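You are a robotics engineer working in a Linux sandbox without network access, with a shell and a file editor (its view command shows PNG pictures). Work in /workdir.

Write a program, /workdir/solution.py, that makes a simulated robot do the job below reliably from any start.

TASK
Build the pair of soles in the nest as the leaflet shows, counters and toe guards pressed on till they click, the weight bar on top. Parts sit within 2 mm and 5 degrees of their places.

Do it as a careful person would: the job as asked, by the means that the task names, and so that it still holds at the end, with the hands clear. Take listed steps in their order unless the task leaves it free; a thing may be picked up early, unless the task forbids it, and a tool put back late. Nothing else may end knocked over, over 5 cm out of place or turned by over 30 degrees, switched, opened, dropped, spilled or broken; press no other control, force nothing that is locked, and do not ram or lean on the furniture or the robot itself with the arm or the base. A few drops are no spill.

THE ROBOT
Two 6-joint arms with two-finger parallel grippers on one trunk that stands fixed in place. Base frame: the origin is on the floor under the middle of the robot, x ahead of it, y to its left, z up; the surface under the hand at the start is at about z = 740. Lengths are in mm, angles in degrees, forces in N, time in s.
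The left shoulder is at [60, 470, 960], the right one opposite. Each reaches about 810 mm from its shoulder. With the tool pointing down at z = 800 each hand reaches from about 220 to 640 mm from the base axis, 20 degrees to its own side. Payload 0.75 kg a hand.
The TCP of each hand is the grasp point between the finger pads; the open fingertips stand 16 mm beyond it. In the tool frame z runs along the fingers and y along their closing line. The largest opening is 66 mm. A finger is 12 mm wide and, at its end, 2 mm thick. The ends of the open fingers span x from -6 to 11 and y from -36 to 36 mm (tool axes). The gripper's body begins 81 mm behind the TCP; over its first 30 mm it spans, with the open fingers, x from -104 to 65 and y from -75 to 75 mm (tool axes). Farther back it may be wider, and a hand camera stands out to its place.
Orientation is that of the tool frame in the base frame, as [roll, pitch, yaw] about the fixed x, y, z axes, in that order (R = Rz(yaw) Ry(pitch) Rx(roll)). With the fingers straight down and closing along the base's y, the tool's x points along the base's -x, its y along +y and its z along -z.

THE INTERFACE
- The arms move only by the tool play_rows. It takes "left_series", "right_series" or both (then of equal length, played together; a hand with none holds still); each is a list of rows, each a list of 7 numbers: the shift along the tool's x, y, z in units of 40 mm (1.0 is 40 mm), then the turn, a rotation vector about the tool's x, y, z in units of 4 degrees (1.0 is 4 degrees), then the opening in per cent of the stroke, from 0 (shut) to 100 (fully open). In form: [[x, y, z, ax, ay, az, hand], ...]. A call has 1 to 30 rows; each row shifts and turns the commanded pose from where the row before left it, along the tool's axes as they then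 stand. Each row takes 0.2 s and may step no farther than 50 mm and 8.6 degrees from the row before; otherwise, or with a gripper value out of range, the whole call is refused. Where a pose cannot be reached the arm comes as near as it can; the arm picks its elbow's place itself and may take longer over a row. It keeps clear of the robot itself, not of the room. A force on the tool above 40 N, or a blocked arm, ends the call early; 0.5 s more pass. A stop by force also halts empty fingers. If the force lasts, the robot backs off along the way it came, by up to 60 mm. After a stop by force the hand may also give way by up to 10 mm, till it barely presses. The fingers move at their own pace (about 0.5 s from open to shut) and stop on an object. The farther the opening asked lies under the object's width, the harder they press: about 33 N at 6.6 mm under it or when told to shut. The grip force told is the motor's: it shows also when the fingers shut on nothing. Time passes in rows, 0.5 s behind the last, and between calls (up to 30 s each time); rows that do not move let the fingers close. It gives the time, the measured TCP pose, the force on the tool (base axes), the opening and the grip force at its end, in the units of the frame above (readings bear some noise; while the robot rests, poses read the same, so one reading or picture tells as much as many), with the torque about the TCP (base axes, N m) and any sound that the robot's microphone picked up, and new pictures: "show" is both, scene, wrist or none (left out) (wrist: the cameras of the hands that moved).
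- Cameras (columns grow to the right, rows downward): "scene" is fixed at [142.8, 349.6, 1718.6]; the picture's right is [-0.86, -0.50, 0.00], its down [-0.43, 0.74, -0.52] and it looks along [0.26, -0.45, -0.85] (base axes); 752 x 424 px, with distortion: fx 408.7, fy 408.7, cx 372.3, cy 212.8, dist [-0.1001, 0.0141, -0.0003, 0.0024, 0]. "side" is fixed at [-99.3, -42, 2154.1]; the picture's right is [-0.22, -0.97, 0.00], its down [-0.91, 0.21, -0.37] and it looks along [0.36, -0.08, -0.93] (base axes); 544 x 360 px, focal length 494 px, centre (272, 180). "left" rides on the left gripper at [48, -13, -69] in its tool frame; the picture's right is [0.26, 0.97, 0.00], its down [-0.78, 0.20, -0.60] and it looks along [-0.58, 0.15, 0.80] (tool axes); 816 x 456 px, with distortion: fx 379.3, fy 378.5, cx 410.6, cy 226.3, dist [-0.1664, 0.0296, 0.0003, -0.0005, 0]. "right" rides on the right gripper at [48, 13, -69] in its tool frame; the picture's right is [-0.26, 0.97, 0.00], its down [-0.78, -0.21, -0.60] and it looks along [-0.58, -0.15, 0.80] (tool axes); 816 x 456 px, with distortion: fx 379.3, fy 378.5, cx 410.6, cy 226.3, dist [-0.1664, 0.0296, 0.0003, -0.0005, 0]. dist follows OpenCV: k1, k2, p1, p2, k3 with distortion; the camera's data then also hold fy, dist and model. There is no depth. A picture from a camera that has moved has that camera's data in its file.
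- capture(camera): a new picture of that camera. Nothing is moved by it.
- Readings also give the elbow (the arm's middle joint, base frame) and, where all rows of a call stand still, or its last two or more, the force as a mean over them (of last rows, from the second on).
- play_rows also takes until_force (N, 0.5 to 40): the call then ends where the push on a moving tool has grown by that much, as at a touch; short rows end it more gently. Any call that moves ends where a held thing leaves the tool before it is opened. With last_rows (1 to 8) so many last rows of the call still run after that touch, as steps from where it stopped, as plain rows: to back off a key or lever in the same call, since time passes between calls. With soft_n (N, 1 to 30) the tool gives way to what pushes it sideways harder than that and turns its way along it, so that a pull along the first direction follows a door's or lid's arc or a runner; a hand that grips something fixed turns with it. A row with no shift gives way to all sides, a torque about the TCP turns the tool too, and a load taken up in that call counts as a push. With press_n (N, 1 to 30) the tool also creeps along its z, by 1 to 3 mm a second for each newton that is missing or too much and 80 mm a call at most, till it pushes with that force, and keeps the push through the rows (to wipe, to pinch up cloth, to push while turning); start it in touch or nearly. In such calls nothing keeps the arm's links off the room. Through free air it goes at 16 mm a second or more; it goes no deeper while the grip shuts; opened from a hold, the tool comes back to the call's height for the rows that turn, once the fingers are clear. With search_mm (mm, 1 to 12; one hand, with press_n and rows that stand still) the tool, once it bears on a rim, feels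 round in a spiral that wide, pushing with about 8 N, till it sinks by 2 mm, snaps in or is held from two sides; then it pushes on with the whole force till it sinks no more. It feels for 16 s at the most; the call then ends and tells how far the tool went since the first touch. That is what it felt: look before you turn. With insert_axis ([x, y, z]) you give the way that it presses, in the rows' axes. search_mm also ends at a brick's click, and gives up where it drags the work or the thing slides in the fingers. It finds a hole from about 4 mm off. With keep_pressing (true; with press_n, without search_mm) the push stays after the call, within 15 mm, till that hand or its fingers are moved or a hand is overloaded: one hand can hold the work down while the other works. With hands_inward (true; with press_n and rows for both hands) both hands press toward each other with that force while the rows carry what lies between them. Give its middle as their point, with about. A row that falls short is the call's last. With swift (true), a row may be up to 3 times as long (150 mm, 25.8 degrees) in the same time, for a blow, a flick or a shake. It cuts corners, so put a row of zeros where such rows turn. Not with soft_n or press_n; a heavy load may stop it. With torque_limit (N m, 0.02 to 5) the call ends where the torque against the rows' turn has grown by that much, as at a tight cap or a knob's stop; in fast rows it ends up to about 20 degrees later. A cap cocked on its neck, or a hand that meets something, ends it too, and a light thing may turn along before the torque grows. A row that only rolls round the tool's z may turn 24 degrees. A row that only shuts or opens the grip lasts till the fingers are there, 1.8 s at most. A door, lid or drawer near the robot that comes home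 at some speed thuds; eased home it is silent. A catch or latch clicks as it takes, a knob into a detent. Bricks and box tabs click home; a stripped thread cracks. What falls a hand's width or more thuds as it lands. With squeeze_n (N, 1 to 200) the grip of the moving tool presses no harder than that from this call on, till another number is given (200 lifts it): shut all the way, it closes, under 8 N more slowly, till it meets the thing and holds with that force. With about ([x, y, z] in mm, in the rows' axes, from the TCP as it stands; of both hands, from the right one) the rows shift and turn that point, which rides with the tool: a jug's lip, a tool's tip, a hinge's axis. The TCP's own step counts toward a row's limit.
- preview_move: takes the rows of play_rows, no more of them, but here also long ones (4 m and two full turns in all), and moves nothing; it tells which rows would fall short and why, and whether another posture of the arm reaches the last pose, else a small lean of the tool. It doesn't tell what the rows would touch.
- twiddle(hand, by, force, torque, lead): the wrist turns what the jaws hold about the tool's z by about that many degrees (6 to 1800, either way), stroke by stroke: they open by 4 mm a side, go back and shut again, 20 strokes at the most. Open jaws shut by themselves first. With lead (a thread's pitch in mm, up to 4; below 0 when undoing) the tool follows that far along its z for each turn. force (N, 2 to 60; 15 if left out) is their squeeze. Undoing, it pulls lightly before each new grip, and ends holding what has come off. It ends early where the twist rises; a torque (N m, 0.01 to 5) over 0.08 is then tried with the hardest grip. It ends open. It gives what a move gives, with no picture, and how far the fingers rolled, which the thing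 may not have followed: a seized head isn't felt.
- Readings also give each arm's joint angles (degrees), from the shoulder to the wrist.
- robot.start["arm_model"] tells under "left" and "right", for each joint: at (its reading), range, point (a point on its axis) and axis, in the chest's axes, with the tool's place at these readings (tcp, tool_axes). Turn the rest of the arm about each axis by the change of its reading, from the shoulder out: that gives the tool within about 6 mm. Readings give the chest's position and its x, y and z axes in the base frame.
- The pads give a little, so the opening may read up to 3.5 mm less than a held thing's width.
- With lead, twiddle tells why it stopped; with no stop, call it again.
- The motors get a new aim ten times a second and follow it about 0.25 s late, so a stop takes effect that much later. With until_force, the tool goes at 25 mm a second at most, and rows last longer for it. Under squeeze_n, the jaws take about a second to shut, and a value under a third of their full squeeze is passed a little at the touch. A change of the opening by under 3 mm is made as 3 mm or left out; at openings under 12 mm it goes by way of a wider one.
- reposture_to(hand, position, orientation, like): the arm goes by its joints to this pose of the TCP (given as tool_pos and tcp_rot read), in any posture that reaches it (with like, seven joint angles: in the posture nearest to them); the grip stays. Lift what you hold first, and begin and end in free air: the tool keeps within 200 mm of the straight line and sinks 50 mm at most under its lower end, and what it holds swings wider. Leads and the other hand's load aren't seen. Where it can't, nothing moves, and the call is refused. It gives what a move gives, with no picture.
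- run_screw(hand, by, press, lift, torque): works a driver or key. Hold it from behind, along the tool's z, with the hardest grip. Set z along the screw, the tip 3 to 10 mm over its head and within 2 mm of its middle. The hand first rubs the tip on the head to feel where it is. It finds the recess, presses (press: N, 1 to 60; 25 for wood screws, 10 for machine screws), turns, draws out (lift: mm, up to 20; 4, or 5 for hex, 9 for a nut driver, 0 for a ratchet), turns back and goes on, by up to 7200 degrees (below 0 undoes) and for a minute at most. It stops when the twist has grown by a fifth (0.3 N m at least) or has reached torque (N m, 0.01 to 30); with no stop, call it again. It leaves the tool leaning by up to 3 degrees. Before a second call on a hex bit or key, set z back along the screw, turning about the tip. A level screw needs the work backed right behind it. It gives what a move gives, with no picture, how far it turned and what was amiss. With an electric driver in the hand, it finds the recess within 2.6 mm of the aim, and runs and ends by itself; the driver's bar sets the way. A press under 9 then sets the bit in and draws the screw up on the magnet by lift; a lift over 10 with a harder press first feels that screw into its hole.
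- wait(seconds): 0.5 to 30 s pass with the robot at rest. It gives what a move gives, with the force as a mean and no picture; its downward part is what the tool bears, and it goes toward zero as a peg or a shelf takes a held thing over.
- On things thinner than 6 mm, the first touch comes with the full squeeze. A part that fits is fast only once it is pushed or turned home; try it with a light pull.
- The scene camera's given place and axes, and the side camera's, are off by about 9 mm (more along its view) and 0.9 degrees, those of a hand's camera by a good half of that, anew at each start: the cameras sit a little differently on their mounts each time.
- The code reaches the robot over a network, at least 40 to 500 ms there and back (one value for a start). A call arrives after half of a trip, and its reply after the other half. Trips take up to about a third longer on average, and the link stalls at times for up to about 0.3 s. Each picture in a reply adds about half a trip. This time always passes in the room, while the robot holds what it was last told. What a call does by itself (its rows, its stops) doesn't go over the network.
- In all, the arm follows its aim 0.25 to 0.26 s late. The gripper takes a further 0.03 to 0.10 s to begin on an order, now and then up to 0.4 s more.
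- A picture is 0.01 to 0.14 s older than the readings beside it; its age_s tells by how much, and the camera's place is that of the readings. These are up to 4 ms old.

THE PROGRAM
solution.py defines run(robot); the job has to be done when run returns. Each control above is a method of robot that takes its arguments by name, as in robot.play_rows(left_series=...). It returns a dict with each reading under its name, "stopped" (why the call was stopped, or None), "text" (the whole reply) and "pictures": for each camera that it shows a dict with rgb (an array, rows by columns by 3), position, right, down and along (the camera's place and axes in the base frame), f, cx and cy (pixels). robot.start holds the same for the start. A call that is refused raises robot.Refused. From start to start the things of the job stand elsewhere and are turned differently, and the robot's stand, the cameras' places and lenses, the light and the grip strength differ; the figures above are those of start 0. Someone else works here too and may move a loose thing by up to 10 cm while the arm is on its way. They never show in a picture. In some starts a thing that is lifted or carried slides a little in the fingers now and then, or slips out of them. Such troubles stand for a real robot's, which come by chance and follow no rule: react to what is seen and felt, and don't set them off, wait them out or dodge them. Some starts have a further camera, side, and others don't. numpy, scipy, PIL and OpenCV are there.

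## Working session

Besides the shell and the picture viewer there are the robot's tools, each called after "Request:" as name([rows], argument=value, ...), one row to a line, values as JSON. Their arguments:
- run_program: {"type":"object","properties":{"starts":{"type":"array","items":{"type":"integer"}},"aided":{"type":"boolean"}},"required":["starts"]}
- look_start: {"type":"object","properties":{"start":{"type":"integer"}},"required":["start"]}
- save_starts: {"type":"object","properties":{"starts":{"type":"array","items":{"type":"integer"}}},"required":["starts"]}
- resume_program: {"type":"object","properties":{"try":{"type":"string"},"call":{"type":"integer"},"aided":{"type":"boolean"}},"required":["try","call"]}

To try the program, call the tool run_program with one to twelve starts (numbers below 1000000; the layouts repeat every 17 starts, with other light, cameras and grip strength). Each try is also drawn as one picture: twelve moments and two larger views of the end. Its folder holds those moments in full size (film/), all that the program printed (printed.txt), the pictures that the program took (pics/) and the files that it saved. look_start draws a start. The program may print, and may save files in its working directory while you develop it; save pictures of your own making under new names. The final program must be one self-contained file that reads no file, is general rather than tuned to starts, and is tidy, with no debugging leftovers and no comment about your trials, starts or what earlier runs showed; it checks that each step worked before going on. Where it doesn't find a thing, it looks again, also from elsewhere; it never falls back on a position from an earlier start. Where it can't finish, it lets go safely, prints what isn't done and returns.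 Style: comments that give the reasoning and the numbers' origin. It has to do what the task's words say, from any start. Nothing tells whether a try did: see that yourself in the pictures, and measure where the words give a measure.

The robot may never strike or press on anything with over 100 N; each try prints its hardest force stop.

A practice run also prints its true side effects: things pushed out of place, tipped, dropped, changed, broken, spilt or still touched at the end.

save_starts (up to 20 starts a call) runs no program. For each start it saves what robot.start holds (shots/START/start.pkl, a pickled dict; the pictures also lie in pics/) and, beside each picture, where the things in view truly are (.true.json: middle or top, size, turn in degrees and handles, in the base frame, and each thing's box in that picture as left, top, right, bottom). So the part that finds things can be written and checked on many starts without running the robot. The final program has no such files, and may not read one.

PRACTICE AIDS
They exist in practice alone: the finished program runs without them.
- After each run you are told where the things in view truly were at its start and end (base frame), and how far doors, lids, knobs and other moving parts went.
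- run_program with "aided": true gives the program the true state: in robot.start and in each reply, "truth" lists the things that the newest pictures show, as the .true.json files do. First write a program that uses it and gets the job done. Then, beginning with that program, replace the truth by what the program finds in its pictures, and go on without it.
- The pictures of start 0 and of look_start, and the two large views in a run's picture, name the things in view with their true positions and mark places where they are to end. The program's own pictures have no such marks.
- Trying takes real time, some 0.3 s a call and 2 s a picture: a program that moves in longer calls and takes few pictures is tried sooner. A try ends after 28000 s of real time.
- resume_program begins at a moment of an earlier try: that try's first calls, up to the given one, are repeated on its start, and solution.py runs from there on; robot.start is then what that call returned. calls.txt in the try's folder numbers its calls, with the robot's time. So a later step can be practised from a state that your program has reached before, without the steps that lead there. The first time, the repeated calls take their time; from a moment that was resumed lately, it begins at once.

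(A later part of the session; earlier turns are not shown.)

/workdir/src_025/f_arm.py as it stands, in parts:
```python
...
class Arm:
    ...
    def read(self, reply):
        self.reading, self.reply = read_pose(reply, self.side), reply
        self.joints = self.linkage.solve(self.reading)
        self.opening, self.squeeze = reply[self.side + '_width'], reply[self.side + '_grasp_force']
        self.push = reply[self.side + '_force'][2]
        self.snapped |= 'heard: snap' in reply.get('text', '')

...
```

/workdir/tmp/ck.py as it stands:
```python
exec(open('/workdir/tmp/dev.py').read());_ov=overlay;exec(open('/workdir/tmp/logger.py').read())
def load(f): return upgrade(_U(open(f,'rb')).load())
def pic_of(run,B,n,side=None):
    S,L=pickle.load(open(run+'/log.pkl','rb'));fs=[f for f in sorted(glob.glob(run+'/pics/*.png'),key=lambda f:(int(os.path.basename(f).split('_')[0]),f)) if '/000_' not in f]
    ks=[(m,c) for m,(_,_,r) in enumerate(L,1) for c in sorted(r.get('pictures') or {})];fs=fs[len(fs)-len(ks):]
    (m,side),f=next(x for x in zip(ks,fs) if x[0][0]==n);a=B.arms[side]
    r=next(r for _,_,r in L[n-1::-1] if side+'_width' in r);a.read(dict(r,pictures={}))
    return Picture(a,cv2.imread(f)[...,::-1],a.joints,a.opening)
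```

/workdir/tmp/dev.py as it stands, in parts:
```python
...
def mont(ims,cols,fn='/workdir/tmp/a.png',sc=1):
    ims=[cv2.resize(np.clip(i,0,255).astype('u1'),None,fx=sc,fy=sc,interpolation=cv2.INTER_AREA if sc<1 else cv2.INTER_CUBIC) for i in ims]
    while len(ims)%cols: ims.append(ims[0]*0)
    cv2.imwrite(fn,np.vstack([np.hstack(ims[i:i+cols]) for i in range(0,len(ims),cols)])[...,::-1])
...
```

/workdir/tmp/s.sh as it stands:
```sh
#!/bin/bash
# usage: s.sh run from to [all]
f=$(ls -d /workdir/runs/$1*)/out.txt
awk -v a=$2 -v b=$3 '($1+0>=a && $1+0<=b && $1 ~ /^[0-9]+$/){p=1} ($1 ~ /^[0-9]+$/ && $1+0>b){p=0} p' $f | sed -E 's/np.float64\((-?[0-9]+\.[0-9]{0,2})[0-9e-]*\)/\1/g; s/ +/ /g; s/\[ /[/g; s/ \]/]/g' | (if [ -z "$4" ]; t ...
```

View /workdir/tmp/m.png

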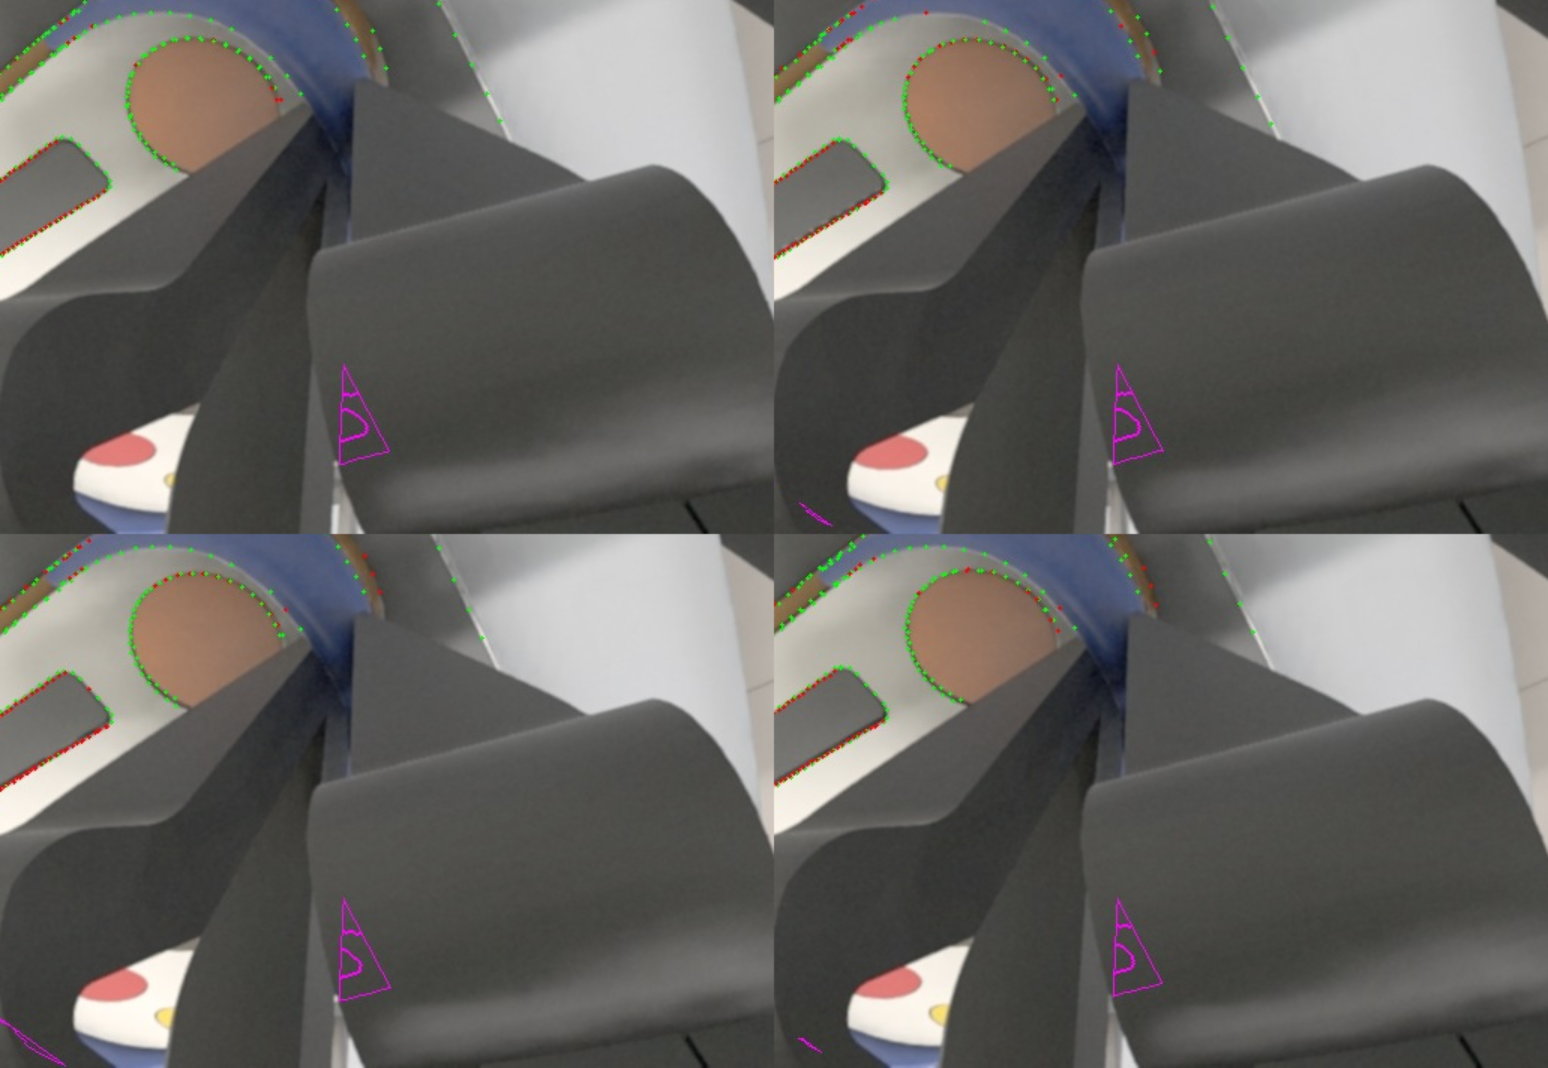

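```bash
cd /workdir && for s in 19 20 21 26 27 29 17; do echo == $s; awk '/ midsole (left|right) \[/{p=1} / shank left \[/{p=0} p' runs/025_start$s/out.txt | grep -E "cost|down|let go|RESULT|SETBACK|after" | sed -E 's/ +/ /g' | cut -c1-130; done
```

```text
== 19
 69 233 midsole left [356.96 221.59 740.05] cost 7.05 left -35.0
 87 264 down [1.51 3.39] 0.0
 87 264 let go [1.51 3.39] [-0.69 0.99 2.92 0.82 0.1 -0.2 ]
 92 281 after (569, 569) [0.47 0.29] [-0.08 0.45 0.1 0.03 0.12 0. ] [366.53 -53.83 752.14]
 92 281 RESULT midsole left True
 92 281 midsole right [ 322.69 -428.51 739.99] cost 0.75 right 10.0
 110 313 down [0.98 4.09] 2.0
 110 313 let go [0.98 4.09] [-0.58 -0.5 3.15 -0.45 0.52 0.16]
 114 324 after (546, 546) [0.76 4.58] [-0.57 -0.34 2.3 -0.12 1.36 0.11] [ 366.39 -155.89 754.27]
 114 324 RESULT midsole right False
 114 324 midsole right [ 366.39 -155.89 754.27] cost 0.0 right 0.0
 135 360 down [1.3 4.41] 0.1
 135 360 let go [1.3 4.41] [-1.19 -0.29 2.97 -0.42 0.83 0.11]
 139 370 after (569, 569) [0.66 4.17] [-0.57 -0.27 2.04 -0.45 1.25 -0.01] [ 366.25 -156.73 754.13]
 139 370 RESULT midsole right False
 139 370 midsole right [ 366.25 -156.73 754.13] cost 0.25 right -10.0
 154 395 down [0.96 3.61] -0.4
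 154 395 let go [0.96 3.61] [-0.46 -0.72 2.8 -0.19 0.47 -0.07]
 158 406 after (554, 554) [0.6 0.6] [-0.22 -0.18 0.29 -0.16 0.17 0.22] [ 366.36 -156.58 752.33]
 158 406 RESULT midsole right True
== 20
 96 278 midsole left [265.22 221.86 739.98] cost 7.24 left 0.0
 161 390 down [0.81 3.58] 0.0
 161 390 let go [0.81 3.58] [-0.6 0.25 2.48 0.25 -0.65 -0.16]
 166 407 after (585, 585) [0.75 0.17] [-0.2 -0.33 0.06 0.07 0.06 -0.23] [319.84 -55.53 752.12]
 166 407 RESULT midsole left True
 166 407 midsole right [ 288.14 -437.92 740.05] cost 0.75 right 10.0
 173 423 SETBACK stopped in row 4 (right hand): the held thing left the tool; the commanded pose is now the measured one
 177 433 midsole right [ 273.06 -438.06 739.94] cost 2.49 right 28.0
 193 461 down [0.38 2.94] 0.6
 193 461 let go [0.38 2.94] [ 0.07 -0.28 2.63 -0.31 0.13 -0.06]
 197 471 after (539, 540) [0.72 0.43] [-0.34 -0.34 0.24 0.12 0.1 -0.17] [ 319.73 -157.26 752.22]
 197 471 RESULT midsole right True
== 21
 81 265 midsole left [258.43 309.91 740.04] cost 0.67 left -10.0
 110 318 down [1.6 2.2] -0.4
 110 318 let go [1.6 2.2] [-1.2 0.71 1.7 0.55 -0.17 0.18]
 114 328 after (566, 567) [0.85 0.09] [-0.49 0.56 0.01 0.04 0.04 0.08] [317.26 47.98 751.89]
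 114 328 RESULT midsole left True
 114 328 midsole right [ 292.96 -324.55 740.04] cost 0.34 right -10.0
 136 371 down [0.49 3.28] -0.9
 136 371 let go [0.49 3.28] [-0.19 -0.42 2.88 -0.25 -0.21 -0.02]
 140 382 after (563, 563) [0.58 0.14] [-0.39 -0.23 -0.03 -0.22 -0.04 -0.11] [317.28 -54.79 751.95]
 140 382 RESULT midsole right True
== 26
 78 241 midsole left [264.29 166.54 740.04] cost inf None None
 95 274 midsole left [339.67 77.76 740. ] cost 1.58 right -20.0
 122 323 down [0.75 2.45] 0.7
 122 323 let go [0.75 2.45] [-0.55 -0.38 2.16 -0.3 0.12 0.07]
 126 333 after (582, 582) [0.6 0.33] [-0.38 -0.25 0.12 -0.13 0.11 0.12] [ 319.04 -106.67 752.19]
 126 333 RESULT midsole left True
 126 333 midsole right [ 353.42 -478.92 740.01] cost 0.45 right 0.0
 153 376 down [0.96 4.57] 2.8
 153 376 let go [0.96 4.57] [-0.58 -0.64 2.77 -0.43 1.05 0.08]
 157 387 after (532, 532) [1.26 5.1 ] [-1.08 0.02 2.55 -0.34 1.51 0.21] [ 319.41 -207.17 754.52]
 157 387 RESULT midsole right False
 157 387 midsole right [ 319.41 -207.17 754.52] cost 0.0 right 0.0
 175 416 down [1.39 4.79] 1.0
 175 416 let go [1.39 4.79] [-1.13 -0.54 2.33 -0.78 1.41 0.15]
 179 426 after (570, 570) [1.1 4.9] [-0.98 -0.09 2.43 -0.57 1.44 0.17] [ 319. -207.87 754.46]
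 179 426 RESULT midsole right False
 179 426 midsole right [ 319. -207.87 754.46] cost 1.0 right -20.0
 198 457 down [1.59 5.66] 1.8
 225 497 SETBACK it does not go in
 230 505 midsole right [ 321.58 -380.61 740. ] cost 1.65 right 20.0
 251 542 down [0.94 4.13] 3.1
 251 542 let go [0.94 4.13] [-0.6 -0.66 2.29 -0.44 1.07 -0.02]
 255 552 after (540, 540) [0.86 4.4 ] [-0.49 -0.48 2.13 0.42 1.33 -0.12] [ 319.67 -207.88 754.15]
 255 552 RESULT midsole right False
 255 552 midsole right [ 319.67 -207.88 754.15] cost 2.0 right 0.0
 268 575 down [0.7 3.34] 1.9
 268 575 let go [0.7 3.34] [-0.16 -0.56 3.09 0.15 0.13 0.07]
 272 584 after (530, 530) [0.37 0.44] [ 0.06 -0.21 0.21 -0.35 0.06 0.09] [ 319.77 -207.73 752.17]
 272 584 RESULT midsole right True
== 27
 86 248 midsole left [354.83 172.38 739.99] cost 12.79 left -28.0
 99 275 midsole left [321.32 80.34 740. ] cost 1.3 right -20.0
 124 319 down [1.14 3.62] 2.2
 124 319 let go [1.14 3.62] [-0.42 -0.57 3.3 -0.1 0.18 -0.28]
 128 329 after (569, 569) [0.45 0.45] [-0.19 -0.01 0.16 -0.11 0.16 0.23] [ 316.7 -103.44 752.34]
 128 329 RESULT midsole left True
 128 329 midsole right [ 292.7 -477.38 740.07] cost 0.76 right 10.0
 161 380 down [1.22 4.57] 1.7
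 161 380 let go [1.22 4.57] [-0.05 -0.92 2.36 -0.46 1.29 0.19]
 165 391 after (541, 541) [1.18 5.18] [-1.01 -0.23 2.54 0.21 1.57 0.2 ] [ 316.28 -204.69 754.71]
 165 391 RESULT midsole right False
 165 391 midsole right [ 316.28 -204.69 754.71] cost 0.0 right 0.0
 190 432 down [1.16 4.54] 1.0
 190 432 let go [1.16 4.54] [-1.03 -0.49 2.81 -0.38 1.01 0.02]
 194 443 after (562, 562) [0.81 4.42] [-0.65 0.05 2.2 -0.18 1.32 0.18] [ 316.52 -204.72 754.38]
 194 443 RESULT midsole right False
 194 443 midsole right [ 316.52 -204.72 754.38] cost 0.25 right -10.0
 220 484 SETBACK the hand does not settle
 229 500 midsole right [ 321.51 -378.77 740. ] cost 2.18 right -20.0
 247 537 down [1.78 4.65] -0.9
 247 537 let go [1.78 4.65] [-1.5 -0.58 2.12 -0.36 1.5 0.21]
 251 548 after (571, 571) [0.5 0.13] [-0.42 0.01 -0.05 -0.26 0.06 -0.13] [ 316.3 -204. 752.15]
 251 548 RESULT midsole right True
== 29
 85 280 midsole left [356.7 369.62 740.17] cost 0.0 left 0.0
 106 324 down [1.07 4.02] 1.0
 106 324 let go [1.07 4.02] [-0.76 0.29 3.43 0.38 0.31 0.24]
 110 336 after (524, 524) [0.95 0.22] [-0.76 0.48 0.02 0.35 0.01 0.05] [367.2 98.1 751.85]
 110 336 RESULT midsole left True
 110 336 midsole right [ 353.47 -281.69 740.05] cost 1.85 right 0.0
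 128 380 down [1.18 2.26] -0.9
 128 380 let go [1.18 2.26] [-1.01 -0.35 1.52 -0.95 0.27 0.12]
 132 392 after (563, 563) [0.94 0.47] [-0.42 0.04 0.13 -0.52 -0.03 0.45] [367.83 -3.27 751.99]
 132 392 RESULT midsole right True
== 17
 91 254 midsole left [361.36 124.19 739.99] cost inf None None
 105 286 midsole left [320.01 40.87 740. ] cost 0.57 right -10.0
 111 308 SETBACK it is not where it was
 111 308 midsole left [246.9 51.98 740.04] cost inf None None
 115 326 SETBACK no arm can take the left midsole
 115 326 midsole left [246.94 51.73 739.91] cost inf None None
 118 337 SETBACK no arm can take the left midsole
 118 337 midsole left [246.88 51.8 739.92] cost inf None None
 121 347 SETBACK no arm can take the left midsole
 121 347 midsole left [246.89 51.72 739.91] cost inf None None
 124 358 SETBACK no arm can take the left midsole
 124 358 midsole left [246.92 51.72 739.92] cost inf None None
 127 369 SETBACK no arm can take the left midsole
 127 369 midsole left [246.89 51.78 739.92] cost inf None None
 130 381 SETBACK no arm can take the left midsole
 130 381 midsole left [246.82 51.83 739.97] cost inf None None
 133 392 SETBACK no arm can take the left midsole
 133 392 midsole left [246.83 51.76 739.95] cost inf None None
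 136 402 SETBACK no arm can take the left midsole
```

```bash
cd /workdir && bash tmp/s.sh 025_start21 172 216; python - <<'E'
import cv2,numpy as np,glob
print(sorted(glob.glob('/workdir/runs/025_start21/o/01[89]*'))+sorted(glob.glob('/workdir/runs/025_start21/o/020*')))
E
```

```text
 173 453 held (31, 43) [-0.07 0.27 0.34 0.09 0.96 -0.41] 13.0 [-0.06 -0.01 0.07 -0.01 0.04 0.01]
 173 453 let go [0.6 7.18] [-0.02 0.3 6.01 0.53 2.49 -0.65]
 174 455 opened [0.09 0.13 0.22]
 177 464 fill 1.0 0.0
 177 464 fill 1.0 0.0
 177 464 RESULT shank right True
 177 464 heel cushion left [517.79 163.72 740.] cost 0.25 left -10.0
 179 473 view (40, 40) [-0.33 -0.27 -0.01 0. 0. 0.] [517.47 163.45 739.99]
 180 475 view (40, 40) [-0.17 0.2 -0.02 -0.01 0. -0.] [517.3 163.65 739.97]
 183 480 grip 28.1 30.0 15.4 [-0.59 -0.98 0.36] 0.3
 185 486 held (27, 31) [-1.13 0.23 -1.16 0.76 2.14 -0.] 28.1 [-0.01 0.06 -0.07 -0.03 -0. -0.01]
 191 494 held (31, 31) [0.36 -0.05 -0.38 -0.15 0.03 0.] 28.1 [-0.13 0.04 0.06 -0.04 -0.01 -0.03]
 191 494 let go [0.33 11.4] [0.24 -0.24 11.3 -0.37 0.05 0.]
 192 496 opened [0.75 -0.11 2.13]
 195 504 after (80, 80) [1.38 5.35] [1.06 -0.41 2.75 -3.73 -9.3 -0.31] [248.67 46.52 760.69]
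 195 504 RESULT heel cushion left False
 195 504 heel cushion left [248.67 46.52 760.69] cost 3.25 left -10.0
 196 511 view (39, 40) [0.17 -0.13 -0.01 -0.91 -1.44 0.] [248.84 46.39 760.71]
 197 513 view (34, 40) [-0.03 -0.08 -0.02 -0.57 0.01 -0.] [248.82 46.31 760.69]
 204 524 grip 0.0 30.0 25.6 [1.48 -0.05 1.35] 4.2
 204 524 SETBACK the fingers did not find it
 205 526 heel cushion left [248.82 46.31 760.69] cost 3.75 left 10.0
 207 536 view (15, 40) [0.39 0.6 -0.06 -0.03 0.05 0.] [249.21 46.9 760.65]
 210 546 hunt heel cushion 3 [248.41 47.48 757.48]
 210 546 SETBACK it is not where it was
 210 546 heel cushion left [248.41 47.48 757.48] cost inf None None
 213 562 hunt heel cushion 3 [248.42 47.41 757.42]
 213 562 SETBACK no arm can take the heel cushion
 213 562 heel cushion left [248.42 47.41 757.42] cost inf None None
 216 578 hunt heel cushion 3 [248.41 47.43 757.34]
 216 578 SETBACK no arm can take the heel cushion
 216 578 heel cushion left [248.41 47.43 757.34] cost inf None None
['/workdir/runs/025_start21/o/0180.jpg', '/workdir/runs/025_start21/o/0185.jpg', '/workdir/runs/025_start21/o/0191.jpg', '/workdir/runs/025_start21/o/0195.jpg', '/workdir/runs/025_start21/o/0196.jpg', '/workdir/runs/025_start21/o/0197.jpg', '/workdir/runs/025_start21/o/0207.jpg']
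```

```bash
cd /workdir && bash tmp/s.sh 025_start21 196 205 all;  python - <<'E'
import cv2,numpy as np
ims=[cv2.imread('/workdir/runs/025_start21/o/%04d.jpg'%n) for n in (191,195,197,207)]
cv2.imwrite('/workdir/tmp/m.png',np.vstack([np.hstack(ims[:2]),np.hstack(ims[2:])]))
E
```

```text
 196 511 view (39, 40) [0.17 -0.13 -0.01 -0.91 -1.44 0.] [248.84 46.39 760.71]
 197 513 view (34, 40) [-0.03 -0.08 -0.02 -0.57 0.01 -0.] [248.82 46.31 760.69]
 197 513 servo [-0.79 -0.69] 1.07 -0.24
 199 517 dip 1.05 3.8
 200 518 dip 1.04 4.3
 201 519 dip 1.05 6.0
 202 520 dip 1.16 3.6
 203 522 dip 1.06 5.5
 204 524 grip 0.0 30.0 25.6 [1.48 -0.05 1.35] 4.2
 204 524 SETBACK the fingers did not find it
 205 526 heel cushion left [248.82 46.31 760.69] cost 3.75 left 10.0
```

View /workdir/tmp/m.png

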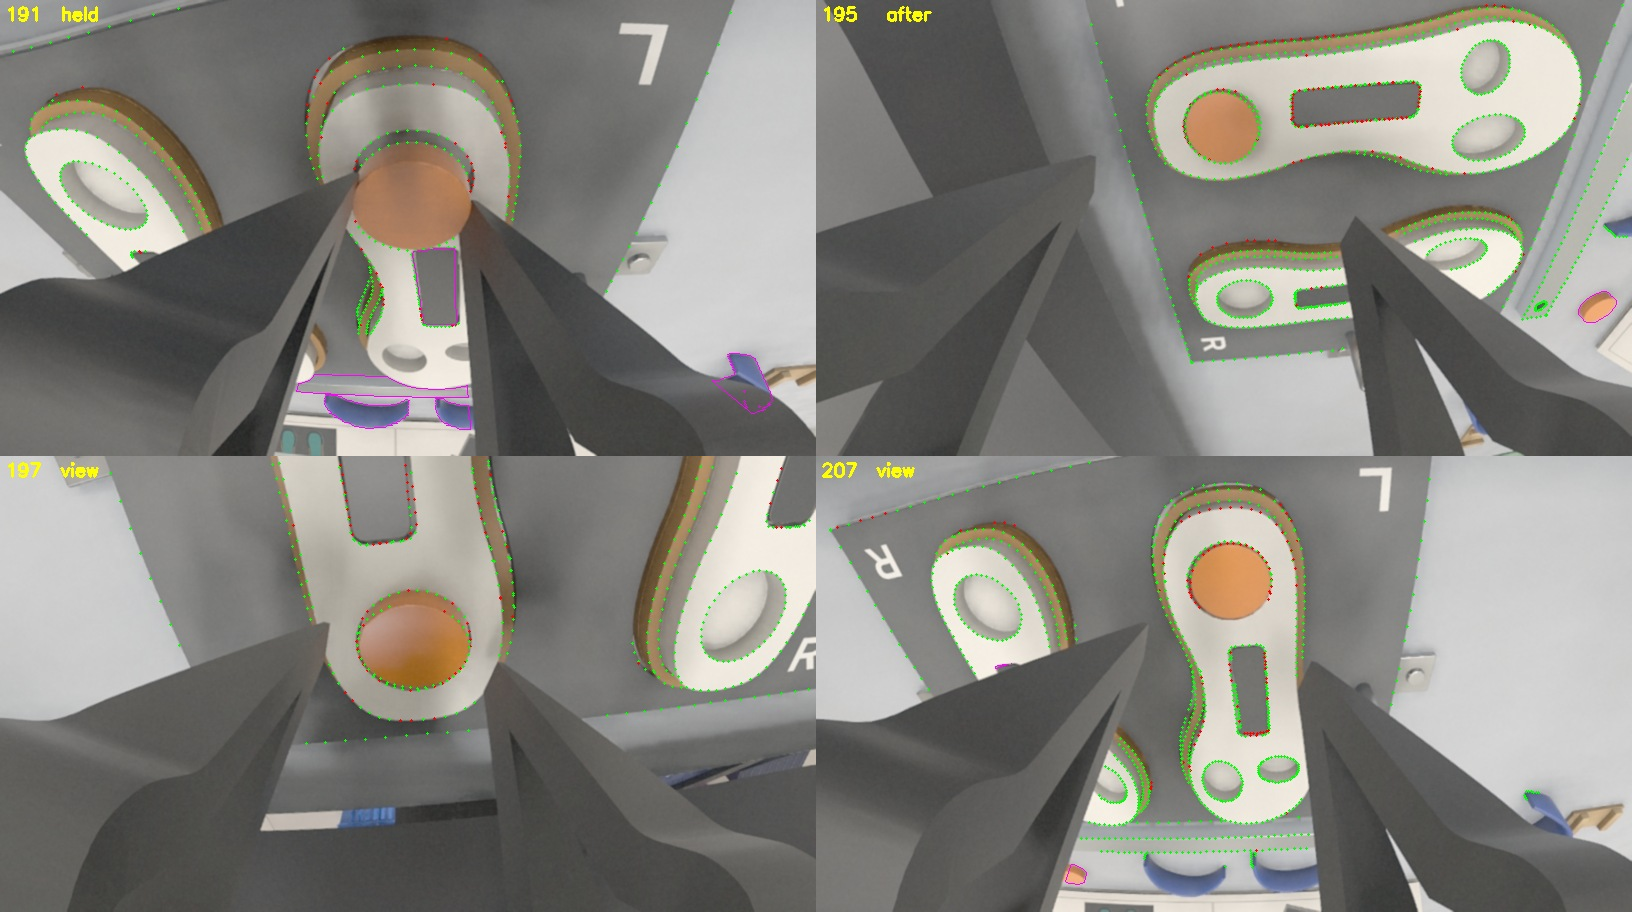

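```bash
cd /workdir && bash tmp/s.sh 025_start31 0 130 | head -90; ls runs/025_start31/o | head -40
```

```text
 33 119 left outsole [280.45 21.05 740.21]
 33 119 right outsole [305.12 -406.81 740.1]
 33 119 left midsole [286.91 121.14 740.01]
 33 119 right midsole [303.53 -522.21 739.96]
 33 119 shank [432. 183.62 739.83]
 33 119 shank MISSING
 33 119 heel cushion [505.1 -307.51 739.97]
 33 119 heel cushion [557.06 232.36 739.95]
 33 119 side pad [450.31 -523.98 740.05]
 33 119 side pad [258.07 322.04 739.94]
 33 119 ball pad [523.69 -51.83 739.98]
 33 119 ball pad [587.32 -560.9 739.97]
 33 119 left toe guard [513.18 -218.75 740.21]
 33 119 right toe guard [507.96 -452.78 740.21]
 33 119 left heel counter [478.11 66.8 740.21]
 33 119 right heel counter [682.1 -551.41 739.9]
 33 119 left insole [290.13 211.97 749.95]
 33 119 right insole [287.61 -624.82 748.4]
 33 119 weight bar [459.75 -166.09 739.67]
 36 161 hunt shank 2 False
 38 176 hunt shank 2 False
 40 190 hunt shank 2 [345.04 -303.77 753.02]
 40 190 carry shank [345.04 -303.77 753.02] right [440. -380. 740.] 90.0
 41 206 view (24, 33) [-0.19 -0.77 0.29 2.94 -3.73 2.93] [345.67 -303.34 753.39]
 42 208 view (23, 32) [-0.13 0.26 0.3 -0.65 -0.17 -0.08] [345.59 -303.62 753.68]
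 45 213 grip 0.0 14.0 24.0 [1.57 0.76 0.19] -0.2
 45 213 SETBACK the fingers did not find it
 46 214 carry shank [345.59 -303.62 753.68] right [440. -380. 740.] 135.0
 48 232 view (18, 33) [-5.05 -0.77 -1.23 4.99 -0.21 -2.97] [350. -306.27 752.64]
 49 235 view (18, 44) [-0.57 -1.22 -1.74 0.51 1.1 -0.66] [351.24 -305.86 750.87]
 57 246 grip 0.0 14.0 24.5 [2.3 1.55 0.96] 6.5
 57 246 SETBACK the fingers did not find it
 58 247 carry shank [351.24 -305.86 750.87] right [440. -380. 740.] 135.0
 60 265 view (11, 26) [0.52 -3.13 -0.2 0.03 0.05 1.41] [353.03 -303.26 750.48]
 61 267 view (9, 33) [0.03 0.1 0.01 -0. 0. -0.01] [352.94 -303.31 750.5]
 64 278 hunt shank 3 False
 68 300 hunt shank 4 False
 70 314 hunt shank 2 False
 72 329 hunt shank 2 [446.7 -64.14 746.41]
 72 329 SETBACK it is not where it was
 72 329 outsole left [281.75 22.76 740.28] cost 0.25 right -10.0
 73 335 view (186, 186) [3.25 -1.05 0.01 -0. -0. 0.02] [284.97 21.64 740.29]
 74 337 view (169, 169) [-0.43 -0.17 0. 0. -0. -0.04] [284.53 21.48 740.29]
 80 347 grip 42.3 51.0 7.8 [-0.42 1.36 0.07] 0.8
 82 352 held (95, 102) [-0.59 0.83 -0.66 2.24 1.58 1.29] 36.4 [0.05 -0.04 0.32 -0.03 -0.01 -0.01]
 92 367 held (86, 94) [0. 0.06 -0.23 0.55 0.33 0.03] 36.0 [0.06 -0.04 0.12 -0.04 -0.03 -0.]
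 100 378 held (91, 96) [0.1 -0.07 -0.14 0.27 0.34 -0.23] 36.0 [0. -0.03 -0.01 -0.02 -0.02 -0.03]
 107 387 held (84, 94) [-0.48 -0.05 0.1 -0.51 0.43 -0.22] 35.7 [0.05 -0.07 0.18 -0.03 -0.01 -0.04]
 107 387 let go [0.9 8.94] [-0.62 -0.35 6.94 0.3 1.13 -0.15]
 108 389 opened [0.15 -0.62 1.66]
 111 398 after (456, 460) [1.9 0.27] [-0.19 -0.07 0.06 -0.01 -0.12 -1.03] [319.55 -155.68 747.96]
 111 398 RESULT outsole left True
 111 398 outsole right [309.28 -406.38 740.12] cost 2.27 right 10.0
 112 403 view (203, 205) [-0.22 -0.13 0.03 -0. -0. 0.05] [309.07 -406.53 740.15]
 113 405 view (198, 202) [-0.08 -0.06 -0. -0. -0. -0.03] [309. -406.6 740.14]
 116 410 grip 44.4 51.0 7.4 [0.68 0.92 0.92] 0.1
 118 415 held (104, 131) [1.36 -0.55 -0.65 3.53 -1.68 -2.11] 36.8 [-0.01 0.28 -0.29 0.04 0.06 0.]
 127 428 held (107, 133) [0.24 -0.12 -0.53 -0.49 0.48 0.09] 36.8 [-0.01 0.12 -0.06 0.02 0.04 0.06]
 127 428 let go [0.62 7.28] [0.29 -0.28 6.48 -0.49 0.39 0.14]
 128 430 opened [-0.45 0.71 2.28]
0036.jpg
0038.jpg
0040.jpg
0041.jpg
0042.jpg
0048.jpg
0049.jpg
0060.jpg
0061.jpg
0064.jpg
0068.jpg
0070.jpg
0072.jpg
0073.jpg
0074.jpg
0082.jpg
0092.jpg
0100.jpg
0107.jpg
0111.jpg
0112.jpg
0113.jpg
0118.jpg
0127.jpg
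0131.jpg
0133.jpg
0134.jpg
0145.jpg
0146.jpg
0150.jpg
0153.jpg
0156.jpg
0160.jpg
0161.jpg
0162.jpg
0168.jpg
0173.jpg
0176.jpg
0180.jpg
0184.jpg
```

```bash
cd /workdir && python - <<'E'
import cv2,numpy as np
ims=[cv2.imread('/workdir/runs/025_start31/o/%04d.jpg'%n) for n in (40,42,48,49,61,72)]
cv2.imwrite('/workdir/tmp/m.png',np.vstack([np.hstack(ims[:2]),np.hstack(ims[2:4]),np.hstack(ims[4:])]))
E
```

```text
(no output)
```

View /workdir/tmp/m.png

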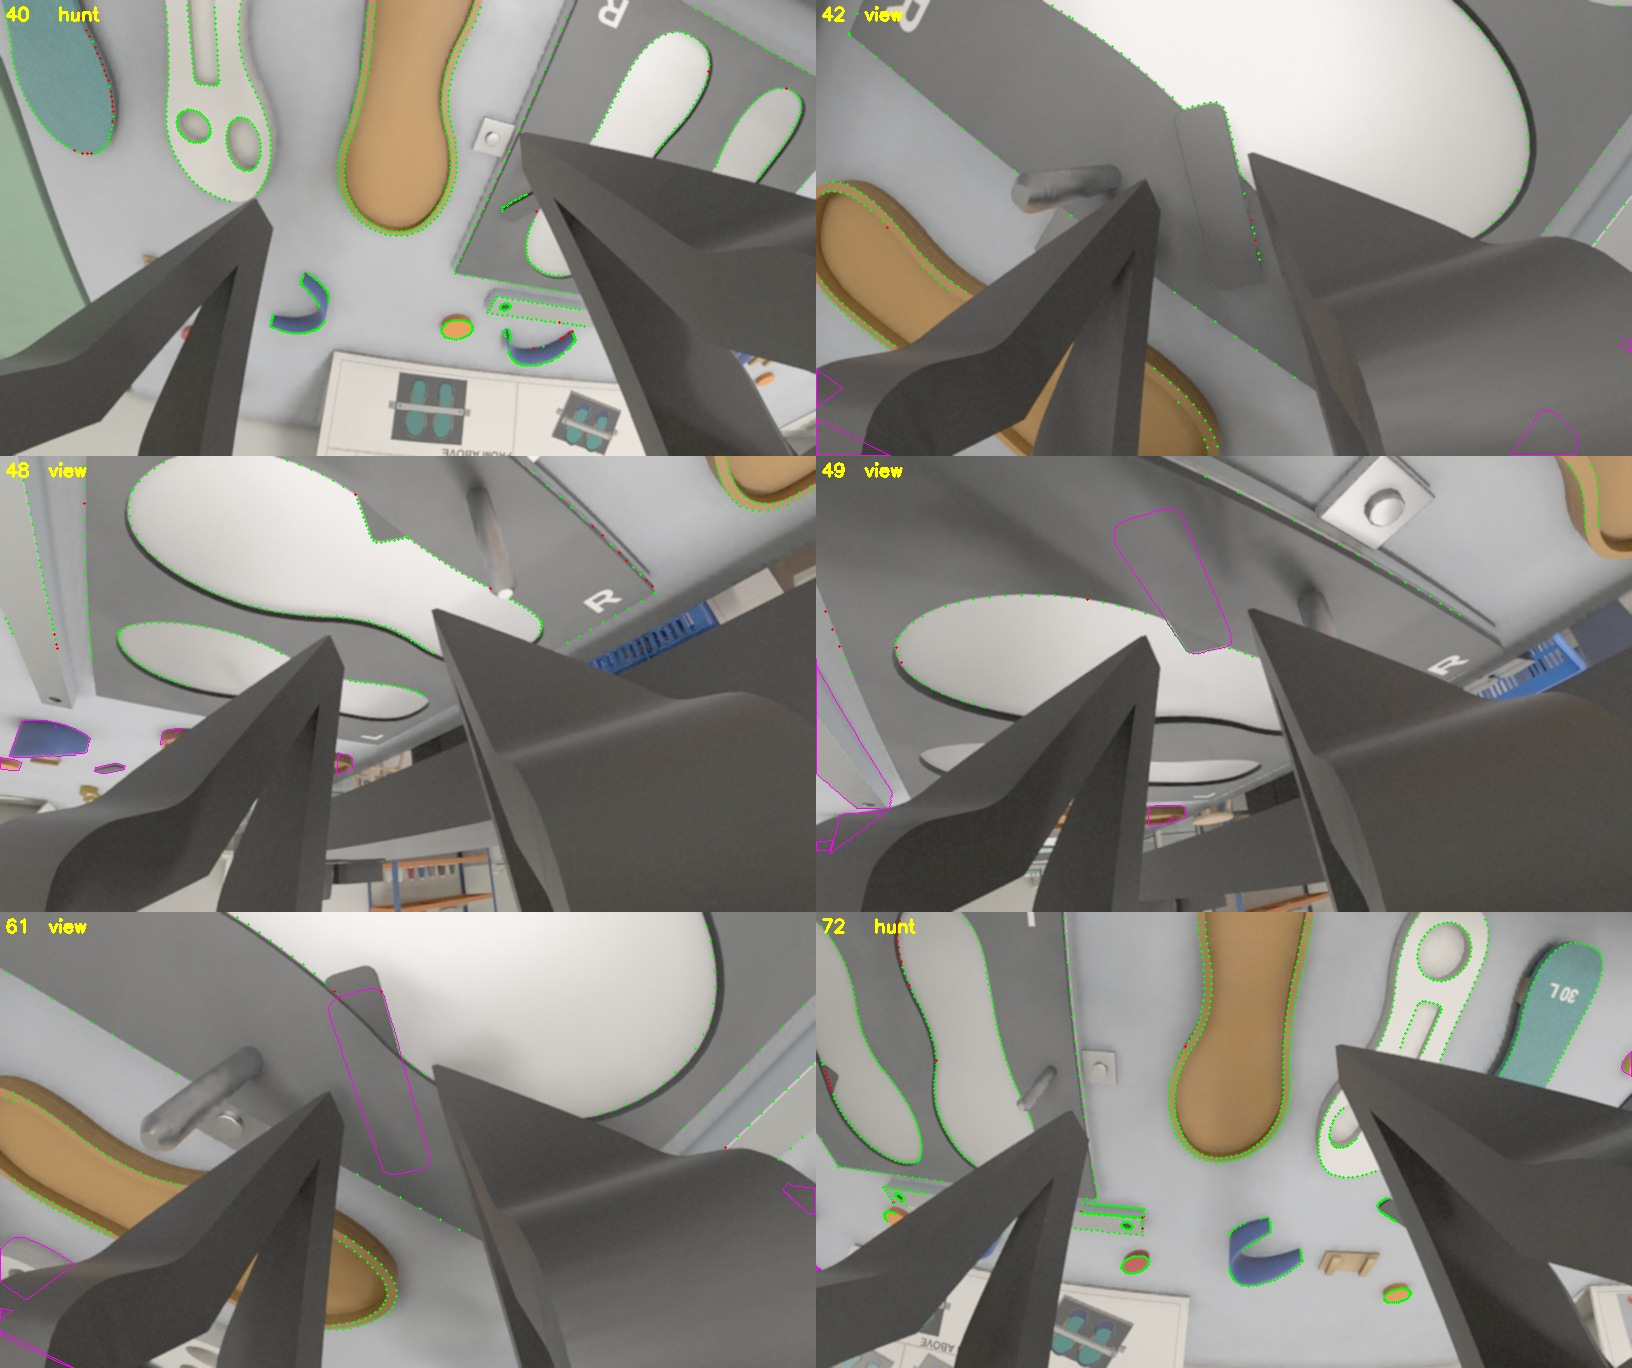

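```bash
cd /workdir && ls runs/025_start31/ck | head; cat tmp/rp.py; cat > tmp/h31.py <<'E'
exec(open('/workdir/tmp/ck.py').read())
run='/workdir/runs/025_start31'
B=load(sorted(glob.glob(run+'/ck/0057*'))[0])
S,L=pickle.load(open(run+'/log.pkl','rb'))
ns=[m for m,(_,_,r) in enumerate(L,1) if r.get('pictures') and 34<=m<=72];print(ns)
P=[pic_of(run,B,n) for n in ns if n in range(62,71)]
mont([np.sqrt(p.image/255)*255 for p in P],3,'/workdir/tmp/m.png',0.7)
E
python tmp/h31.py
```

```text
0040_189.7.pkl
0045_212.9.pkl
0057_245.7.pkl
0072_328.6.pkl
0111_398.0.pkl
0131_439.1.pkl
0143_468.2.pkl
0160_506.0.pkl
0184_550.7.pkl
0256_660.2.pkl
# perception-only replay of a recorded try:  python tmp/rp.py run [from_ck] [to_call]
exec(open('/workdir/tmp/ck.py').read())
import re
class Replay:
    def __init__(s,run,first=0,out='/workdir/tmp/o'):
        s.run=run=glob.glob('/workdir/runs/'+run)[0];s.S,s.L=pickle.load(open(run+'/log.pkl','rb'))
        s.cks=sorted(glob.glob(run+'/ck/*'));s.off=0
        if s.S['time_s']>0: s.off=int(os.path.basename(s.cks[0])[:4])
        s.cks=[c for c in s.cks if int(os.path.basename(c)[:4])>=first]
        s.lines=[(int(l.split()[0]),l.split()[2:]) for l in open(run+'/out.txt') if re.match(r' *\d+ +\d+ ',l)]
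        fs=[f for f in sorted(glob.glob(run+'/pics/*.png'),key=lambda f:(int(os.path.basename(f).split('_')[0]),f)) if '/000_' not in f]
        ks=[(m+s.off,c) for m,(_,_,r) in enumerate(s.L,1) for c in sorted(r.get('pictures') or {})]
        s.files={m:(c,f) for (m,c),f in zip(ks,fs[len(fs)-len(ks):])}
        G['R']=s.R=NS(n=0,t=0);s.B=G['job']=load(s.cks[0]);os.makedirs(out,exist_ok=True);os.chdir(out)
    def at(s,n):
        s.R.n=n;r=next(r for _,_,r in s.L[n-1-s.off::-1] if 'left_width' in r);s.R.t=r['time_s']
        for a in s.B.arms.values():
            a.read(dict(r,pictures={}));a.aim=a.joints
        if n in s.files:
            c,f=s.files[n];a=s.B.arms[c];a.reply['pictures']={c:{'rgb':cv2.imread(f)[...,::-1]}};return a
    def pic(s,n):
        a=s.at(n);return Picture(a,*a.snapshot())
    def go(s,last=9999):
        B=s.B
        for ck,nxt in zip(s.cks,s.cks[1:]):
            a,b=(int(os.path.basename(c)[:4]) for c in (ck,nxt))
            if a>=last: break
            ev=[(n,w) for n,w in s.lines if a<n<=b or (n==a and 'cost' in w)]
            N=load(nxt);O=load(ck)
            ch=[k for k,(p,q) in enumerate(zip(O.parts,N.parts)) if q.grasp is not None and (p.grasp is None or not np.allclose(p.value,q.value,atol=.0) and (not np.allclose(p.grasp.hand,q.grasp.hand)))]
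            head=next((w for n,w in ev if 'cost' in w),None)
            if head is None: continue
            i=next(k for k,x in enumerate(head) if x in('left','right','None'));kind,foot=' '.join(head[:i]),(None if head[i]=='None' else head[i])
            thing=B.parts[ch[0]] if ch else B.choose(kind,foot);grasp=N.parts[B.parts.index(thing)].grasp
            print('--',kind,foot,thing.name);arm=None;done=set()
            for n,w in ev:
              try:
                if w[0]=='view': arm=s.at(n);B.check_on(thing,arm)
                elif w[0]=='grip':
                    s.at(n-1);found=inverse(arm.hand)@thing.pose;s.at(n)
                    if .4*grasp.width<arm.opening<grasp.width+3: B.enter_held(thing,arm,grasp,found);B.allow_for_play()
                elif w[0]=='held': s.at(n);s.held=B.measure_held(thing)
                elif w[0]=='let':
                    s.at(n);seat=B.seat(kind,foot);v=thing.value;thing.value=s.held
                    note('  let go',misfit(thing,seat),to_twist(inverse(nearest_turn(seat,thing))@thing.pose)/spread(1,1));thing.value=v
                    B.enter_released(thing,seat[2,3])
                elif w[0]=='opened' and thing.holder:
                    s.at(n-1);B.enter_released(thing,TABLE);B.map.put(thing,thing.pose,spread((3,3,.15),(.05,.05,5)))
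                elif w[0] in('after','fill') and 'a' not in done:
                    done.add('a');ns=[m for m in sorted(s.files) if m<=n][-2:];B.pictures_from=lambda v:[s.pic(m) for m in ns];B.hunt=lambda *a:print('HUNT')
                    r=B.inspect(thing,kind,foot);print('   now',r,'was',(kind,foot) in N.built)
                    if (kind,foot) in N.built: B.map.settle(thing,B.seat(kind,foot)[2,3]);B.built[kind,foot]=thing
              except Setback as e: print('SETBACK',e)
if __name__=='__main__':
    Replay(sys.argv[1],int(sys.argv[2]) if len(sys.argv)>2 else 0).go(int(sys.argv[3]) if len(sys.argv)>3 else 9999)
[35, 36, 37, 38, 39, 40, 41, 42, 48, 49, 60, 61, 62, 63, 64, 65, 66, 67, 68, 69, 70, 71, 72]
```

View /workdir/tmp/m.png

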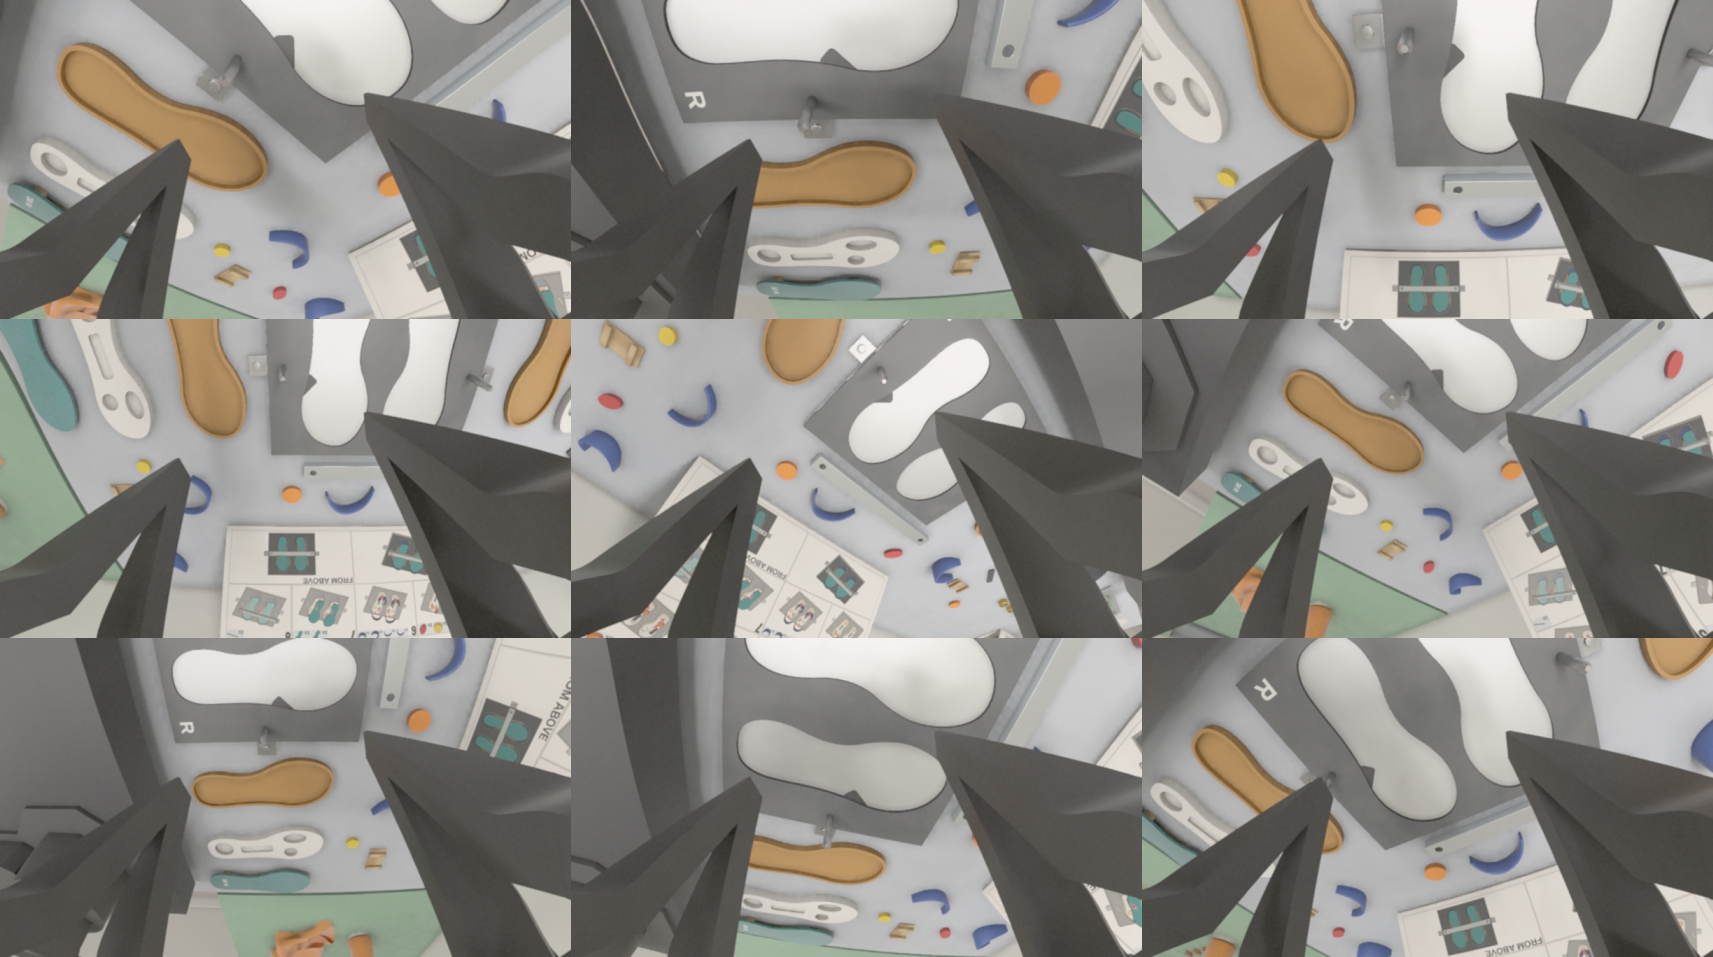

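```bash
cd /workdir && cat tmp/tr.py; cat tmp/sv.py; ls shots | head -30; python - <<'E'
import sys;sys.path.insert(0,'/workdir/tmp')
import glob,json
for s in range(17):
    seen={}
    for f in glob.glob(f'/workdir/shots/{s}/**/*.true.json',recursive=True):
        d=json.load(open(f))
        for t in (d if isinstance(d,list) else d.get('things',d)):
            if 'shank' in t['name'] or 'nest' in t['name'] : seen[t['name']]=(t.get('middle') or t.get('top'),t.get('turn'))
    print(s,seen)
E
```

```text
import json,glob
def truth(i):
    out={}
    for f in sorted(glob.glob(f'/workdir/shots/{i}/pics/000_*.true.json')):
        for t in json.load(open(f))['things']:
            out[(t['name'],tuple(t['centre']))]=t
    return list(out.values())
# offline survey from recorded pictures: python tmp/sv.py layouts...
exec(open('/workdir/tmp/ck.py').read())
RUNS={4:'023',5:'019',6:'019',7:'010',8:'019',9:'019',10:'019',11:'023',12:'023',13:'019',14:'023',15:'023',16:'023'}
def shots_of(st):
    if isinstance(st,int) and st not in RUNS:
        S=pickle.load(open(f'/workdir/shots/{st}/start.pkl','rb'));D=pickle.load(open(f'/workdir/runs/009_start{st}/survey.pkl','rb'))
        return S,[[(s,*d) for d in D[s]] for s in D],[]
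    run=f'/workdir/runs/{RUNS[st]}_start{st}' if isinstance(st,int) else glob.glob('/workdir/runs/'+st)[0]
    S,L=pickle.load(open(run+'/log.pkl','rb'));n=int(os.path.basename(sorted(glob.glob(run+'/ck/*'))[0])[:4])
    fs=[f for f in sorted(glob.glob(run+'/pics/*.png'),key=lambda f:(int(os.path.basename(f).split('_')[0]),f)) if '/000_' not in f]
    ks=[(m,c,r) for m,(_,_,r) in enumerate(L,1) for c in sorted(r.get('pictures') or {})];fs=fs[len(fs)-len(ks):];K={s:Linkage(S,s) for s in SIDES}
    A=[(c,cv2.imread(f)[...,::-1],K[c].solve(read_pose(r,c)),r[c+'_width']) for (m,c,r),f in zip(ks,fs) if m<=n]
    gs=[list(g) for _,g in itertools.groupby(A,lambda a:a[0])];k=len(gs[0]);first=[gs[0],gs[1][:k]]
    return S,first,A[2*k:]
def survey(st):
    S,first,rest=shots_of(st);G['R']=NS(n=0,t=0);B=G['job']=Job(NS(start=S));B.park=lambda a:None;q={g[0][0]:g for g in first};B.P=[]
    def go(arm,shot,**k): arm.snapshot=lambda:shot[1:];arm.joints,arm.opening=shot[2:];B.working=arm
    B.go=go;B.survey_views=lambda arm,turn=0:[(arm,s) for s in q[arm.side]];B.views=lambda p,d,c,arms:[(arms[0],s) for s in rest if s[0]==arms[0].side]
    nb=B.note_bare_table;B.note_bare_table=lambda p:(B.P.append(p),nb(p));B.survey();P=B.P
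    for k in ('park','go','survey_views','views','note_bare_table','P'): delattr(B,k)
    for a in B.arms.values(): del a.snapshot;a.robot=None;a.reply={};a.aim=a.joints
    return B,P
def mosaic(B,P,x0=150,x1=800,y0=-750,y1=750,z=TABLE,step=1.):
    g=np.mgrid[x1:x0:-step,y1:y0:-step].transpose(1,2,0);out=np.zeros(g.shape[:2]+(3,),'f4');best=np.full(g.shape[:2],1e9)
    for p in P:
        cam=B.map.camera(p);w=lift(g.reshape(-1,2),z);pts=apply(inverse(cam),w).reshape(*g.shape[:2],3);px=project(pts).astype('f4')
        d=np.where(in_view(px)&(at_pixels(p.fingers,px)==0)&(pts[...,2]>20),norm(g-cam[:2,3]),1e9);m=d<best;best[m]=d[m]
        out[m]=cv2.remap(p.image*170/p.table_grey(),px[...,0],px[...,1],cv2.INTER_LINEAR)[m]
    out=np.clip(out,0,255).astype('u1').copy()
    for t in B.map.things:
        o=apply(t.pose,t.shape.outline);cv2.polylines(out,[np.rint(np.c_[y1-o[:,1],x1-o[:,0]]/step).astype('i4')],True,(255,0,255),1)
    return out
def report(st,B,P):
    TR=truth(st%17);out=[];E=[]
    for t in B.parts:
        if t not in B.map.things: out.append('MISSING '+t.name);continue
        h,n=B.map.support(P,t);c=[x for x in TR if x['name']==t.name];ctr=apply(t.pose,(t.shape.cloud.min(0)+t.shape.cloud.max(0))/2)
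        d=min([ctr-x['centre'] for x in c],key=norm) if c else None
        if d is not None and norm(d)<20: E.append(d)
        if h<.75*n or (d is not None and norm(d)>20): out.append('%s %s %d/%d'%(t.name,t.pose[:3,3].round(),h,n))
    return '%d err %s %s %s'%(st,np.mean(E,0),np.std(E,0),out)
if __name__=='__main__':
    for st in map(int,sys.argv[1:]):
        t0=time.time();B,P=survey(st);print(report(st,B,P),'%.0fs'%(time.time()-t0),flush=True)
        with open(f'/workdir/tmp/ck_S{st}.pkl','wb') as f: _P(f).dump(B)
        cv2.imwrite(f'/workdir/tmp/o/M{st}.png',mosaic(B,P)[...,::-1])
0
1
10
11
12
13
14
15
16
2
3
4
5
6
7
8
9
0 {'shank': (None, None)}
1 {'shank': (None, None)}
2 {'shank': (None, None)}
3 {'shank': (None, None)}
4 {'shank': (None, None)}
5 {'shank': (None, None)}
6 {'shank': (None, None)}
7 {'shank': (None, None)}
8 {'shank': (None, None)}
9 {'shank': (None, None)}
10 {'shank': (None, None)}
11 {'shank': (None, None)}
12 {'shank': (None, None)}
13 {'shank': (None, None)}
14 {'shank': (None, None)}
15 {'shank': (None, None)}
16 {'shank': (None, None)}
```

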